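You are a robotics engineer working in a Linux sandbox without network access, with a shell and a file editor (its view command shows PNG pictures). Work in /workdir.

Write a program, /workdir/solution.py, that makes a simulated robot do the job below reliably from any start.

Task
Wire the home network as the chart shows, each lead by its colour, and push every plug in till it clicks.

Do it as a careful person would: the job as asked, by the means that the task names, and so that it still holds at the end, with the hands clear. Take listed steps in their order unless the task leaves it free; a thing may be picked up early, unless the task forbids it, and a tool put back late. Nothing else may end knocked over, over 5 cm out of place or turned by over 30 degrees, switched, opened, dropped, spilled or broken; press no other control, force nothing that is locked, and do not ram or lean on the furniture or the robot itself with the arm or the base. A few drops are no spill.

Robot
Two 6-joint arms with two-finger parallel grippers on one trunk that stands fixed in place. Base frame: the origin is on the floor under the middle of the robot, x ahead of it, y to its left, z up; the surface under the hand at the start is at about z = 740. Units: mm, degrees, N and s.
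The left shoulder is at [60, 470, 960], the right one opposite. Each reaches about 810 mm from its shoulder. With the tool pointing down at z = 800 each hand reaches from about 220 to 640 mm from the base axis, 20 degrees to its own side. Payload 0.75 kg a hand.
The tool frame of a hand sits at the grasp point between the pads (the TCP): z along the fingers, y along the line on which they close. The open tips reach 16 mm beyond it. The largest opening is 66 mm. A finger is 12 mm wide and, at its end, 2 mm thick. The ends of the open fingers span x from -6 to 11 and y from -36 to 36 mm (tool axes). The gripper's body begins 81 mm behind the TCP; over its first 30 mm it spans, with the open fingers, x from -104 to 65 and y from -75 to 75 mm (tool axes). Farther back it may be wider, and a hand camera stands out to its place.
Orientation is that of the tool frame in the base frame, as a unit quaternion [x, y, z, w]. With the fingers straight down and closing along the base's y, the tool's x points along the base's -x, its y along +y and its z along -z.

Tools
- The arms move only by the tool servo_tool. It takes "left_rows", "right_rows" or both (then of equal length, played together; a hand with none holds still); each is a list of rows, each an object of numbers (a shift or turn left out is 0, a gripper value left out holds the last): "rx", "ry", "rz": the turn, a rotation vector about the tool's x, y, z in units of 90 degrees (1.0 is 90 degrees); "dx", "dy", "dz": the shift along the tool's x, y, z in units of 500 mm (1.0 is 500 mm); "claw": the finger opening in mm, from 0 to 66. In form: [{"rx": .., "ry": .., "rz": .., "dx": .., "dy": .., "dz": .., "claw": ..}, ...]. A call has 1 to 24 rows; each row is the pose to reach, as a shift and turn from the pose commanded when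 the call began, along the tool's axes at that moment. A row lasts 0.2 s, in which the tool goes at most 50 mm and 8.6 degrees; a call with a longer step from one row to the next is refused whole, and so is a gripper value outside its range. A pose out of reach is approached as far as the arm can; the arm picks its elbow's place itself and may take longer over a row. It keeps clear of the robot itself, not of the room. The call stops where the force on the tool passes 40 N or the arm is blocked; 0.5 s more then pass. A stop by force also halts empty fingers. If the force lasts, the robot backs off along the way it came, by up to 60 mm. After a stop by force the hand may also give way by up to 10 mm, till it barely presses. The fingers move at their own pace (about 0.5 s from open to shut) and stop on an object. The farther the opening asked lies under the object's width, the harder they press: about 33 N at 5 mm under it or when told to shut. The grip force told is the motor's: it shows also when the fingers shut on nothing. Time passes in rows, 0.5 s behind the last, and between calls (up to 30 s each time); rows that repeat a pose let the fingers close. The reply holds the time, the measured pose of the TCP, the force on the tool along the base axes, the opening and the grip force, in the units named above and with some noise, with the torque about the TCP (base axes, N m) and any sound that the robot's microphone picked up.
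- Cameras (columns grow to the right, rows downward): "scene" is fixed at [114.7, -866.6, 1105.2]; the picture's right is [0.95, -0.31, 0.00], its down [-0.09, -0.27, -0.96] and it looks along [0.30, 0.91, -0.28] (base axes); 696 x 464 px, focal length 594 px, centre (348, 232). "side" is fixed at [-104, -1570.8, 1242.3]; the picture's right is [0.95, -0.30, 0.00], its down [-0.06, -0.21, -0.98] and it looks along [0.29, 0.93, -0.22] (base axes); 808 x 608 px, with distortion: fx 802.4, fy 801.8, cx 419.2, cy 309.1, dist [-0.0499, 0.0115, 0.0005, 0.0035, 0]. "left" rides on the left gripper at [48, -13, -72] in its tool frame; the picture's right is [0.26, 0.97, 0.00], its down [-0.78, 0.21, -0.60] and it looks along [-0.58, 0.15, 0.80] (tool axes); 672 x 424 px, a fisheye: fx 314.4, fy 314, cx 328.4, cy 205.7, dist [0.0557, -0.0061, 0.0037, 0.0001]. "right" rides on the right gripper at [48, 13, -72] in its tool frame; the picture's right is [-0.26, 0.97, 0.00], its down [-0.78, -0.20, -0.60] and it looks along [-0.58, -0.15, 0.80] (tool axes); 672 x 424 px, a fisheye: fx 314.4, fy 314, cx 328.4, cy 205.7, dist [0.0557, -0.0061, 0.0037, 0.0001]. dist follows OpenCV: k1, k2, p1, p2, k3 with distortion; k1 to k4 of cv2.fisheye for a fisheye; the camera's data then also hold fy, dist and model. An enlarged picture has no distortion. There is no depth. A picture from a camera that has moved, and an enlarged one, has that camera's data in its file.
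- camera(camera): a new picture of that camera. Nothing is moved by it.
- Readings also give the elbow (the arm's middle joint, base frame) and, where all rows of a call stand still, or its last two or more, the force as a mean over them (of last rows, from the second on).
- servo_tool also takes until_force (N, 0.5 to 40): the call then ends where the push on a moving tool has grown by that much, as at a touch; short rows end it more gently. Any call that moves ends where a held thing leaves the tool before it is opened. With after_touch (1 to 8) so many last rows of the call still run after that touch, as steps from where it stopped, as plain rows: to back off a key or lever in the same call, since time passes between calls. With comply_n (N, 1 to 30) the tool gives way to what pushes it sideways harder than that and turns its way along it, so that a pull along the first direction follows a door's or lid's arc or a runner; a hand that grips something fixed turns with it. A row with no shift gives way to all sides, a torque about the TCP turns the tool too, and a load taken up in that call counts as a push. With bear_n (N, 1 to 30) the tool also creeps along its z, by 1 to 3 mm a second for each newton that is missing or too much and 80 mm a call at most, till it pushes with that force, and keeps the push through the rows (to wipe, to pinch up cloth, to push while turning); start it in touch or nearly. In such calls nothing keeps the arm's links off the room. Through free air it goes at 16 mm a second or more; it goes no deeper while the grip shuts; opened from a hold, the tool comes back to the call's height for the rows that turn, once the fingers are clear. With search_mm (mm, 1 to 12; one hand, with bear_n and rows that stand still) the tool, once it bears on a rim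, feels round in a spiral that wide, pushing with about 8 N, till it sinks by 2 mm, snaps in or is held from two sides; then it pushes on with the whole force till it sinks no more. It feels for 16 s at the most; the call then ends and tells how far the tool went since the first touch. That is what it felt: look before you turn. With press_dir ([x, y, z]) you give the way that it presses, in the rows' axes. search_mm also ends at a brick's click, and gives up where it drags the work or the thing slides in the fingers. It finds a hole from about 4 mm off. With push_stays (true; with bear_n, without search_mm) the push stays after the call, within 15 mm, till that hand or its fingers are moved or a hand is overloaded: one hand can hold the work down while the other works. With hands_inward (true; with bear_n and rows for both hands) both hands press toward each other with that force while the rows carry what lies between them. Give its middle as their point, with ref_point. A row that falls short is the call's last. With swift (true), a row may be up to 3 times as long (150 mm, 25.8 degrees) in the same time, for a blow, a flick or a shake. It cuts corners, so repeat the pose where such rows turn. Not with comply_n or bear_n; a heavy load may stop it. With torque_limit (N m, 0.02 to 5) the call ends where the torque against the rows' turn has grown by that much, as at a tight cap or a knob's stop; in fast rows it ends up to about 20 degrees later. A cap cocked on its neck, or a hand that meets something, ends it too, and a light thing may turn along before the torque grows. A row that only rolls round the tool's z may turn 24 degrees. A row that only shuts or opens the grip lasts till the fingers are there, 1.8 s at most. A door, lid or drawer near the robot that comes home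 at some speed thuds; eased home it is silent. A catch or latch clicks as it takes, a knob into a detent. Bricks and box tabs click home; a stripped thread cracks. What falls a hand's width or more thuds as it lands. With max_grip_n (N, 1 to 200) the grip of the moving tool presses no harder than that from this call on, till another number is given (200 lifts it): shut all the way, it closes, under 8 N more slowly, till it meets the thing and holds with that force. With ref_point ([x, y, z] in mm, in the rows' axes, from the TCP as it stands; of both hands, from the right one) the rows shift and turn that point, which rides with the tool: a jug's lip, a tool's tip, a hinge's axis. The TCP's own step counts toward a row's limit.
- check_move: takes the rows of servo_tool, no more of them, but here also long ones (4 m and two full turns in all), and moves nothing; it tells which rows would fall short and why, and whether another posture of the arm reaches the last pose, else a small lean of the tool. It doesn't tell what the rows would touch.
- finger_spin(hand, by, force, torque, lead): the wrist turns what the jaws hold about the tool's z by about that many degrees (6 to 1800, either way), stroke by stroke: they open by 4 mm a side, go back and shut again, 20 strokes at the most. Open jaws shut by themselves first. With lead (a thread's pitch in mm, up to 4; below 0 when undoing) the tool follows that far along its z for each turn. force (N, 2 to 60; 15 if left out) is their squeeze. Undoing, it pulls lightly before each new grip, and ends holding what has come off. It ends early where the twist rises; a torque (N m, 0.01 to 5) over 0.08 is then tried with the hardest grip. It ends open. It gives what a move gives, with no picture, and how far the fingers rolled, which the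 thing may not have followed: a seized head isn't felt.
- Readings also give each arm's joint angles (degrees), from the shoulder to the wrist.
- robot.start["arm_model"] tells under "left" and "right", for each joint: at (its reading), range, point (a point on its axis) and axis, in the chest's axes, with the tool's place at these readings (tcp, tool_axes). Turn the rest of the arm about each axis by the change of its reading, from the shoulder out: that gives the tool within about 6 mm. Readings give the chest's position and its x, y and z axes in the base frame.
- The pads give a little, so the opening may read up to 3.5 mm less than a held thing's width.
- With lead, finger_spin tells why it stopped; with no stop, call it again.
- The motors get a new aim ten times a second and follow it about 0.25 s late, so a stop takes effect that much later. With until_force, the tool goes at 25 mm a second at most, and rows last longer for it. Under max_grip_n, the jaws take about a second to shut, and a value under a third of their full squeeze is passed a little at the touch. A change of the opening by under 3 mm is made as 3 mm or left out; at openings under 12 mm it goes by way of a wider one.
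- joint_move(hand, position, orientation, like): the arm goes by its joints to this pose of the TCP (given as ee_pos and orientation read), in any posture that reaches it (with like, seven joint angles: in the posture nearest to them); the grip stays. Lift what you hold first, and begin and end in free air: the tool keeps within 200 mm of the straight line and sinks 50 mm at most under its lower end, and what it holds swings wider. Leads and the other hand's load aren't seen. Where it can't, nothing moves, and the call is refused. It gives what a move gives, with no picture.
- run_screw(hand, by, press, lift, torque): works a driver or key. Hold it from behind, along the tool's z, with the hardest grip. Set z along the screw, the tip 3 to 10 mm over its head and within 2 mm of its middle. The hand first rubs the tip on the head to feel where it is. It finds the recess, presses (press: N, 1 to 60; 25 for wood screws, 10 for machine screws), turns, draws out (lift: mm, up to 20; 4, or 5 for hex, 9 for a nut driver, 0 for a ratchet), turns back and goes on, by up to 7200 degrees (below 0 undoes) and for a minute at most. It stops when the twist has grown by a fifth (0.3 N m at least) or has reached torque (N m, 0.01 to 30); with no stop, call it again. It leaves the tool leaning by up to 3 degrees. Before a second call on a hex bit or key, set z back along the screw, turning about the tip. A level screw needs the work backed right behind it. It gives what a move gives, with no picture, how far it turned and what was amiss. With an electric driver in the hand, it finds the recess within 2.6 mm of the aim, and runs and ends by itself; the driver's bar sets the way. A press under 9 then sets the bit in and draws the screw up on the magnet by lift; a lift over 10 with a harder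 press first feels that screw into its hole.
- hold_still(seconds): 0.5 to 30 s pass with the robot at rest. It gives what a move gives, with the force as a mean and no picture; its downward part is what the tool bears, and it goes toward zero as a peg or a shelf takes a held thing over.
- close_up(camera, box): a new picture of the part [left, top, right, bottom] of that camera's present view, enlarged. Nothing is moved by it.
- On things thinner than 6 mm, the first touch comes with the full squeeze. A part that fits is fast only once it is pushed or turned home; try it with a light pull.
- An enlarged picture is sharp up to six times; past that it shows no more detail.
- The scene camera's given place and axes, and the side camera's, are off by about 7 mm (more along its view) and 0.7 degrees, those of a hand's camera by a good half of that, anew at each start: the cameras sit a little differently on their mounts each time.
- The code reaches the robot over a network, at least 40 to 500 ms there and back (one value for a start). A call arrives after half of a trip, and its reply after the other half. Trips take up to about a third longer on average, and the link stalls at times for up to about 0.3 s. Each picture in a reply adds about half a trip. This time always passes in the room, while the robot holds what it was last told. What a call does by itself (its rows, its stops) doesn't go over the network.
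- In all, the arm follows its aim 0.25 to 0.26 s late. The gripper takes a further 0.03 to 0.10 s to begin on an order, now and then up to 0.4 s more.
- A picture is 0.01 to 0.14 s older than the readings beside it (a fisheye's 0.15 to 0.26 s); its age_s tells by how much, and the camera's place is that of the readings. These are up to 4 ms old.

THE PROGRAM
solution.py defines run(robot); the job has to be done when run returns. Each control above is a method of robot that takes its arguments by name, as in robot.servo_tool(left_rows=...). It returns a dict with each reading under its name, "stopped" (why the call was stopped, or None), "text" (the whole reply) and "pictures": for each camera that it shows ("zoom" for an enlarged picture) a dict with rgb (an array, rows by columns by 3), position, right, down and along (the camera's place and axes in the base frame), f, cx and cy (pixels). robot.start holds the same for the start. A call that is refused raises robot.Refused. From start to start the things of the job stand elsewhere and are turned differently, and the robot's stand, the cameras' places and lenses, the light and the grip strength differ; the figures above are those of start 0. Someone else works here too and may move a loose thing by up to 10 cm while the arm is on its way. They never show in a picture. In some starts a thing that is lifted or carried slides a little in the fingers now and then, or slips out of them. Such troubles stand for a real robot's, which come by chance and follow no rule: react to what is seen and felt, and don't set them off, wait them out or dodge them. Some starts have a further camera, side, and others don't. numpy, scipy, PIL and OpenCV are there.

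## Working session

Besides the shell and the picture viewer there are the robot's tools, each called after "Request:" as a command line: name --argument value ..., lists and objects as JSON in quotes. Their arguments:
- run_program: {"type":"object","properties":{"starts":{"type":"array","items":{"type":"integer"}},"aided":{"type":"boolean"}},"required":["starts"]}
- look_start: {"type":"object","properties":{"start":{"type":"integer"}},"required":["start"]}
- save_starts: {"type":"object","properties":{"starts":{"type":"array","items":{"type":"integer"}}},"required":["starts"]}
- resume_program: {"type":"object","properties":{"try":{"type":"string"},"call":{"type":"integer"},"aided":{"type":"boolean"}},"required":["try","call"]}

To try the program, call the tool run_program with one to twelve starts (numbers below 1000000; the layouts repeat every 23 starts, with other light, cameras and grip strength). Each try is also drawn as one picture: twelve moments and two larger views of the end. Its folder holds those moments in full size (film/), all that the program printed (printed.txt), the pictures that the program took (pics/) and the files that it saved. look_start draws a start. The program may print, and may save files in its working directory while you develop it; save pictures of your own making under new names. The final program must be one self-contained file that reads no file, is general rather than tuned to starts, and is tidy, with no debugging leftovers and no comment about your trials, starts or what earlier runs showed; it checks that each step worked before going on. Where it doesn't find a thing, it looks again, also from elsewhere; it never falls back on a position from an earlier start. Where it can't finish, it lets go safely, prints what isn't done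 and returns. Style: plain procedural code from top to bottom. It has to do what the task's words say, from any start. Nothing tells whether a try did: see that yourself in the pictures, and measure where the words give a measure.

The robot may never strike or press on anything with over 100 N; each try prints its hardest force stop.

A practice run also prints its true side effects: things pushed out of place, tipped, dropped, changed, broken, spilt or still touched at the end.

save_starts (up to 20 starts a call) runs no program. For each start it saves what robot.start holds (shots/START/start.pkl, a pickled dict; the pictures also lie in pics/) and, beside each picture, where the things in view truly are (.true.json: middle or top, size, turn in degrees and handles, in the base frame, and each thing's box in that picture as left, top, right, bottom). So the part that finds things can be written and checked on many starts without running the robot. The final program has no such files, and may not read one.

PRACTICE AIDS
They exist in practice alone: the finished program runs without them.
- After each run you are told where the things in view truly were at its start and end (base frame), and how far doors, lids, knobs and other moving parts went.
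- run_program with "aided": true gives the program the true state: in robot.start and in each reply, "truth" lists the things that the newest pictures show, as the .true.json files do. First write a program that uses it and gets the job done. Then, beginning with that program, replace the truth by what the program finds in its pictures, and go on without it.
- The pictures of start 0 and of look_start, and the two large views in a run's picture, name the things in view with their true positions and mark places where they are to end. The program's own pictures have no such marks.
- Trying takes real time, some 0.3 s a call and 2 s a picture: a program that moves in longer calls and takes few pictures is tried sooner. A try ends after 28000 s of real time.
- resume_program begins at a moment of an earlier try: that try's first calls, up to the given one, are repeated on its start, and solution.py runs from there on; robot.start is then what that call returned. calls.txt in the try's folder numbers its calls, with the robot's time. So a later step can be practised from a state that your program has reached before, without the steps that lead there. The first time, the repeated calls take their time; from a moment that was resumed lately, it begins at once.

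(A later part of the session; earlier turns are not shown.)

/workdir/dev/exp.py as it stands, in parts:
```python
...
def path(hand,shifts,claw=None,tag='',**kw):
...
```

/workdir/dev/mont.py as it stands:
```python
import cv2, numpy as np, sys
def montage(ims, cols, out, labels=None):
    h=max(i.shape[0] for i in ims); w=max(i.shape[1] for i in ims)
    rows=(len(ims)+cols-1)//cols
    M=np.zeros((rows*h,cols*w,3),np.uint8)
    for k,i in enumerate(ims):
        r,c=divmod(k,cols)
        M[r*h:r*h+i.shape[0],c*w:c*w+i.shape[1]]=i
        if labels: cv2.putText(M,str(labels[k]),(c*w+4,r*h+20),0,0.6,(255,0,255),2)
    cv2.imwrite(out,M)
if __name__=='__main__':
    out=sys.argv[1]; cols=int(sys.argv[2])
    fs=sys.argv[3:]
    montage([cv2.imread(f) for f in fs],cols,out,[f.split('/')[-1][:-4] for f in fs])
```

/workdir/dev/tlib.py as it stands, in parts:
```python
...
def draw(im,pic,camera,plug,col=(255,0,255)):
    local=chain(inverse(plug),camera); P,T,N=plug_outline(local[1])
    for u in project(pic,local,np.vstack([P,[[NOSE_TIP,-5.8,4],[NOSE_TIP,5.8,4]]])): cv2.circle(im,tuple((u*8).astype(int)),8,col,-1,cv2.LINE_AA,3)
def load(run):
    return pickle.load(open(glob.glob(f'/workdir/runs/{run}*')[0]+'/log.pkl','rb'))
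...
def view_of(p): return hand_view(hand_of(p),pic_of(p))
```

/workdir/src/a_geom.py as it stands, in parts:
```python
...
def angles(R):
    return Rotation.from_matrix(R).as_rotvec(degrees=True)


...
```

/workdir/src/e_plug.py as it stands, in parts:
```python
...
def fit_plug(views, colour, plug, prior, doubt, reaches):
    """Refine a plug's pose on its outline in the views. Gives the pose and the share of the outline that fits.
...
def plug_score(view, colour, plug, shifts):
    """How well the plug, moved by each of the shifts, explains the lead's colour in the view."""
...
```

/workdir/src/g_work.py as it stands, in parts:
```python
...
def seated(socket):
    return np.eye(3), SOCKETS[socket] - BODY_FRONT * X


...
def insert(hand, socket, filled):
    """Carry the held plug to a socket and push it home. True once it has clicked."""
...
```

```bash
cd /workdir && cat > dev/t_push.py <<'EOF'
import re,glob,sys,numpy as np
for f in [f for a in sys.argv[1:] for f in sorted(glob.glob(f'/workdir/runs/{a}*/log.txt'))]:
    out=None
    for l in open(f):
        if '> insert' in l: w=l.split('insert')[1].split(); who=w[0][0]+w[1]
        if '> push_home' in l: out=f"{f.split('/')[-2]} {who} "
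        elif '< push_home' in l: print(out,'OK' if 'True' in l else 'FAIL'); out=None
        elif out:
            m=re.search(r'nose \[([^\]]*)\] \[([^\]]*)\] F \[([^\]]*)\]',l)
            if m:
                n,a,F=(np.array(x.split(),float) for x in m.groups())
                out+=f" {'S' if 'search' in l else ''}{n[0]:.1f}({F[0]:.0f},{F[1]:.0f}){'!' if 'passed its' in l else ''}"
EOF
python3 dev/t_push.py 011
```

```text
011_start0 l0  3.2(-11,4) 4.1(-13,4) 8.7(-22,7) OK
011_start0 r5  2.4(-11,-10) 6.3(-17,-13) 7.5(-17,-12) 11.5(-23,-12) 14.0(-23,-4) OK
011_start0 r8  7.4(-13,-2) 10.7(-12,-1) 13.6(-18,-2) OK
011_start0 l1  6.6(-10,6) 8.1(-13,5) 12.7(-18,7) OK
011_start0 l2  6.0(-9,6) 7.7(-14,7) 10.4(-13,6) 13.3(-20,5) OK
011_start0 r6  6.4(-9,-6) 7.9(-14,-7) 8.0(-14,-6) 12.9(-23,-8) OK
011_start0 l4  2.5(-8,4) 7.1(-17,15) 9.7(-19,14) 12.4(-24,14) OK
011_start10 l0  3.1(-10,4) 4.0(-15,5) 4.9(-22,6) 9.1(-29,7) OK
011_start10 r5  6.3(-6,-5) 9.1(-8,-2) 11.9(-4,3) 14.4(-17,-4) OK
011_start10 r8  7.3(-8,-0) 9.0(-11,-3) 11.2(-21,-3) 13.3(-26,-4) OK
011_start10 l1  3.1(-12,5) 7.6(-14,5) 8.9(-19,6) 9.0(-23,6) 12.5(-25,4) OK
011_start10 l2  7.1(-10,8) 8.2(-14,7) 11.2(-19,10) 12.9(-22,7) OK
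011_start10 l4  1.1(-11,7) FAIL
011_start10 l4  S7.5(-1,2) 7.7(-5,1) 9.1(-6,1) 13.0(-14,3) OK
011_start10 r6  7.3(-9,-7) 8.7(-13,-6) 10.1(-19,-8) 13.7(-25,-9) OK
011_start3 l0  0.5(-10,3) FAIL
011_start3 l0  S5.5(-12,0) 5.4(-11,0) 5.6(-19,2) 8.2(-20,4) OK
011_start3 r5  -0.7(-10,-6) FAIL
011_start3 r5  S7.9(-3,-4) 8.0(-6,-2) 9.3(-8,0) 13.2(-14,-5) OK
011_start3 r8  7.6(-11,-3) 8.9(-16,-3) 13.4(-19,-3) OK
011_start3 l1  7.2(-11,5) 8.8(-14,6) 13.6(-18,7) OK
011_start3 l2  0.4(-11,6) FAIL
011_start3 l2  S9.3(-11,5) 9.4(-11,3) 9.6(-17,7) 10.2(-18,7) 13.9(-16,2) OK
011_start3 r6  6.5(-8,-6) 7.9(-14,-7) 10.3(-14,-4) 13.5(-22,-6) OK
011_start3 r7  5.8(-9,-4) 8.1(-14,-4) 10.7(-19,-5) 13.0(-24,-6) OK
011_start34 l1  5.7(-8,2) 7.8(-11,2) 10.8(-16,3) 13.0(-24,4) OK
011_start34 l0  2.5(-9,2) 3.7(-12,2) 7.0(-21,3) 8.2(-26,4) OK
011_start34 l4  6.3(-10,7) 7.6(-14,9) 10.5(-19,10) 13.0(-24,11) OK
011_start34 r7  6.8(-8,-5) 8.4(-13,-6) 9.9(-16,-6) 13.5(-22,-8) OK
011_start34 l2  -0.5(-12,4) FAIL
011_start34 l2  S11.0(-1,-0) OK
011_start34 l5  1.9(-11,7) 2.1(-14,10) FAIL
011_start34 l5  S6.8(-1,1) 7.1(-3,0) 7.3(-3,-2) 8.1(-7,-2) 8.3(-0,-0)! 8.8(1,-2)! 9.2(3,-2)! FAIL
011_start34 r6  -0.3(-11,-7) FAIL
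011_start34 r6  S0.1(-13,-2) 0.3(-13,-3) FAIL
011_start34 r6  S7.3(-0,-1) 7.4(-3,0) 9.4(-2,4) 13.1(-7,2) OK
011_start34 r8  7.1(-12,-5) 7.2(-17,-6) 7.4(-20,-6) 8.7(-25,-8) 14.0(-32,-8) OK
011_start34 l3  0.1(0,-2) FAIL
011_start34 l3  S9.4(-8,0) 9.4(-12,6) 9.6(-15,6) 11.9(-13,4) OK
011_start34 l5  5.5(-6,2) 7.9(-10,3) 9.5(-11,4) 13.5(-15,1) OK
```

```bash
cd /workdir && cat > /tmp/t2.py <<'EOF'
import sys; sys.path.insert(0,'/workdir/dev')
from tlib import *
ims=[];lab=[]
for run in ('011_start0','011_start3','011_start10','011_start34'):
    L=load(run); P=L['pics']
    for i in range(len(P)-20,len(P)):
        p=P[i]
        if p.get('model')=='fisheye' or 'filled' not in p or p['held'] is not None or abs(p['tool'][1][0]+42)>15 or p['tool'][1][2]<100: continue
        k=int(np.argmin(abs(SOCKETS[:,1]-p['tool'][1][1]))); c=p['colour']; v=view_of(p)
        pr=seated(k); f,sh=fit_plug([v],c,pr,pr,np.array([6,1,0.5,2,3,2]),(4,2,1,0.7,0.7))
        sc=plug_score(v,c,pr,np.zeros((1,3)))[0]
        T=min([t for t in p['truth'] if t['name']==c+' plug'],key=lambda t:np.linalg.norm(t['centre']-L['O']-pr[1]))
        print(run,i,k,c,f[1]-pr[1],angles(f[0]),round(sh,2),'score',round(sc,2),'true',T['centre']-L['O']-pr[1])
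        im=v['pic']['rgb'][:,:,::-1].copy(); draw(im,v['pic'],v['camera'],f)
        if run in('011_start0','011_start34'): ims.append(cv2.resize(im,(330,330))); lab.append(f'{i} {k}')
montage(ims,5,'/workdir/viz/a.png',lab)
EOF
python3 /tmp/t2.py
```

```text
011_start0 221 0 white [-0.15  0.13  0.11] [-0.31 -0.12 -0.15] 0.81 score 0.69 true [-1.  0.  0.]
011_start0 223 5 red [-0.01 -0.95  0.14] [ 0.48 -0.46  2.59] 1.0 score 0.88 true [ 0. -1.  0.]
011_start0 225 8 red [ 0.52  0.05 -0.17] [-2.31 -1.52 -1.37] 1.0 score 1.21 true [0. 0. 0.]
011_start0 227 1 yellow [ 0.37 -0.38 -0.23] [ 2.02 -0.49  2.84] 0.98 score 1.1 true [ 0. -1.  1.]
011_start0 229 2 yellow [-0.4  -0.78 -0.2 ] [ 0.97 -1.06  2.6 ] 1.0 score 1.01 true [ 0. -1.  0.]
011_start0 231 6 blue [0.22 0.64 0.08] [-0.48 -1.84 -1.03] 0.96 score 1.2 true [0. 0. 0.]
011_start0 233 4 green [0.09 1.04 0.01] [-0.12  1.61 -2.25] 1.0 score 1.06 true [0. 1. 0.]
011_start3 242 0 white [-1.51  1.08  0.25] [-0.99 -0.2  -3.15] 1.0 score 0.59 true [-3.  1.  0.]
011_start3 244 5 red [-0.43 -0.82  0.08] [0.42 0.38 2.35] 1.0 score 0.97 true [ 0. -1.  0.]
011_start3 246 8 red [-3.59  0.76 -0.39] [-1.13  3.55  0.23] 0.91 score 0.96 true [0. 0. 0.]
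011_start3 248 1 yellow [-0.19 -0.1  -0.36] [ 2.18 -0.36  0.73] 1.0 score 1.18 true [ 0.  0. -1.]
011_start3 250 2 yellow [0.21 0.4  0.06] [ 0.17 -0.82 -0.72] 0.96 score 1.14 true [0. 0. 0.]
011_start3 252 6 blue [-0.2   0.74 -0.09] [ 0.44  0.15 -1.01] 1.0 score 1.19 true [0. 0. 0.]
011_start3 254 7 green [ 0.52  0.19 -0.14] [-1.68  0.41 -1.37] 0.98 score 1.19 true [0. 0. 0.]
011_start10 245 0 white [-0.05  0.29  0.2 ] [-0.76 -0.79 -0.23] 0.97 score 0.87 true [-1.  0.  0.]
011_start10 247 5 red [-0.31 -1.02  0.06] [0.5  0.56 2.46] 1.0 score 0.78 true [ 0. -1.  0.]
011_start10 249 8 red [ 0.07  0.2  -0.14] [-1.13 -0.54 -1.06] 1.0 score 1.22 true [0. 0. 0.]
011_start10 251 1 yellow [-0.69 -0.46 -0.35] [ 1.49 -0.17  1.25] 0.94 score 1.14 true [0. 0. 0.]
011_start10 253 2 yellow [-0.35 -0.87 -0.18] [ 0.49 -0.48  2.27] 0.96 score 1.1 true [ 0. -1.  0.]
011_start10 255 4 green [-0.61  0.69 -0.01] [ 0.06  0.66 -2.23] 1.0 score 1.15 true [0. 1. 0.]
011_start10 257 6 blue [-0.02  0.43 -0.07] [ 0.02  0.5  -0.34] 1.0 score 1.18 true [0. 0. 0.]
011_start34 207 1 yellow [ 0.12  0.35 -0.12] [ 1.12  0.01 -0.03] 0.72 score 0.44 true [0. 0. 0.]
011_start34 209 0 white [0.53 0.67 0.15] [-0.95  0.92 -0.55] 0.77 score 0.64 true [-2.  0.  1.]
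011_start34 211 4 green [-0.72  0.36  0.12] [-0.33 -1.03 -1.04] 0.68 score 0.81 true [0. 0. 0.]
011_start34 213 7 green [-1.64 -0.57 -0.  ] [-0.02 -0.01 -0.25] 0.17 score -0.0 true [-28. 160. -24.]
011_start34 215 2 yellow [-0.47  0.41  0.06] [-0.48 -0.45  0.07] 1.0 score 1.02 true [0. 0. 0.]
011_start34 217 6 blue [0. 0. 0.] [-0.  0.  0.] 0.0 score 0.0 true [ -2. 206.   0.]
011_start34 219 8 red [ 0.47  0.29 -0.06] [-0.69 -1.21 -1.37] 0.99 score 1.21 true [0. 0. 0.]
011_start34 221 3 blue [-2.31  2.31  0.27] [-0.74  0.12 -3.03] 0.84 score 0.07 true [-2.  1.  0.]
011_start34 223 5 red [-0.45  0.49  0.21] [-1.48 -0.11 -1.46] 0.98 score 1.14 true [0. 0. 0.]
```

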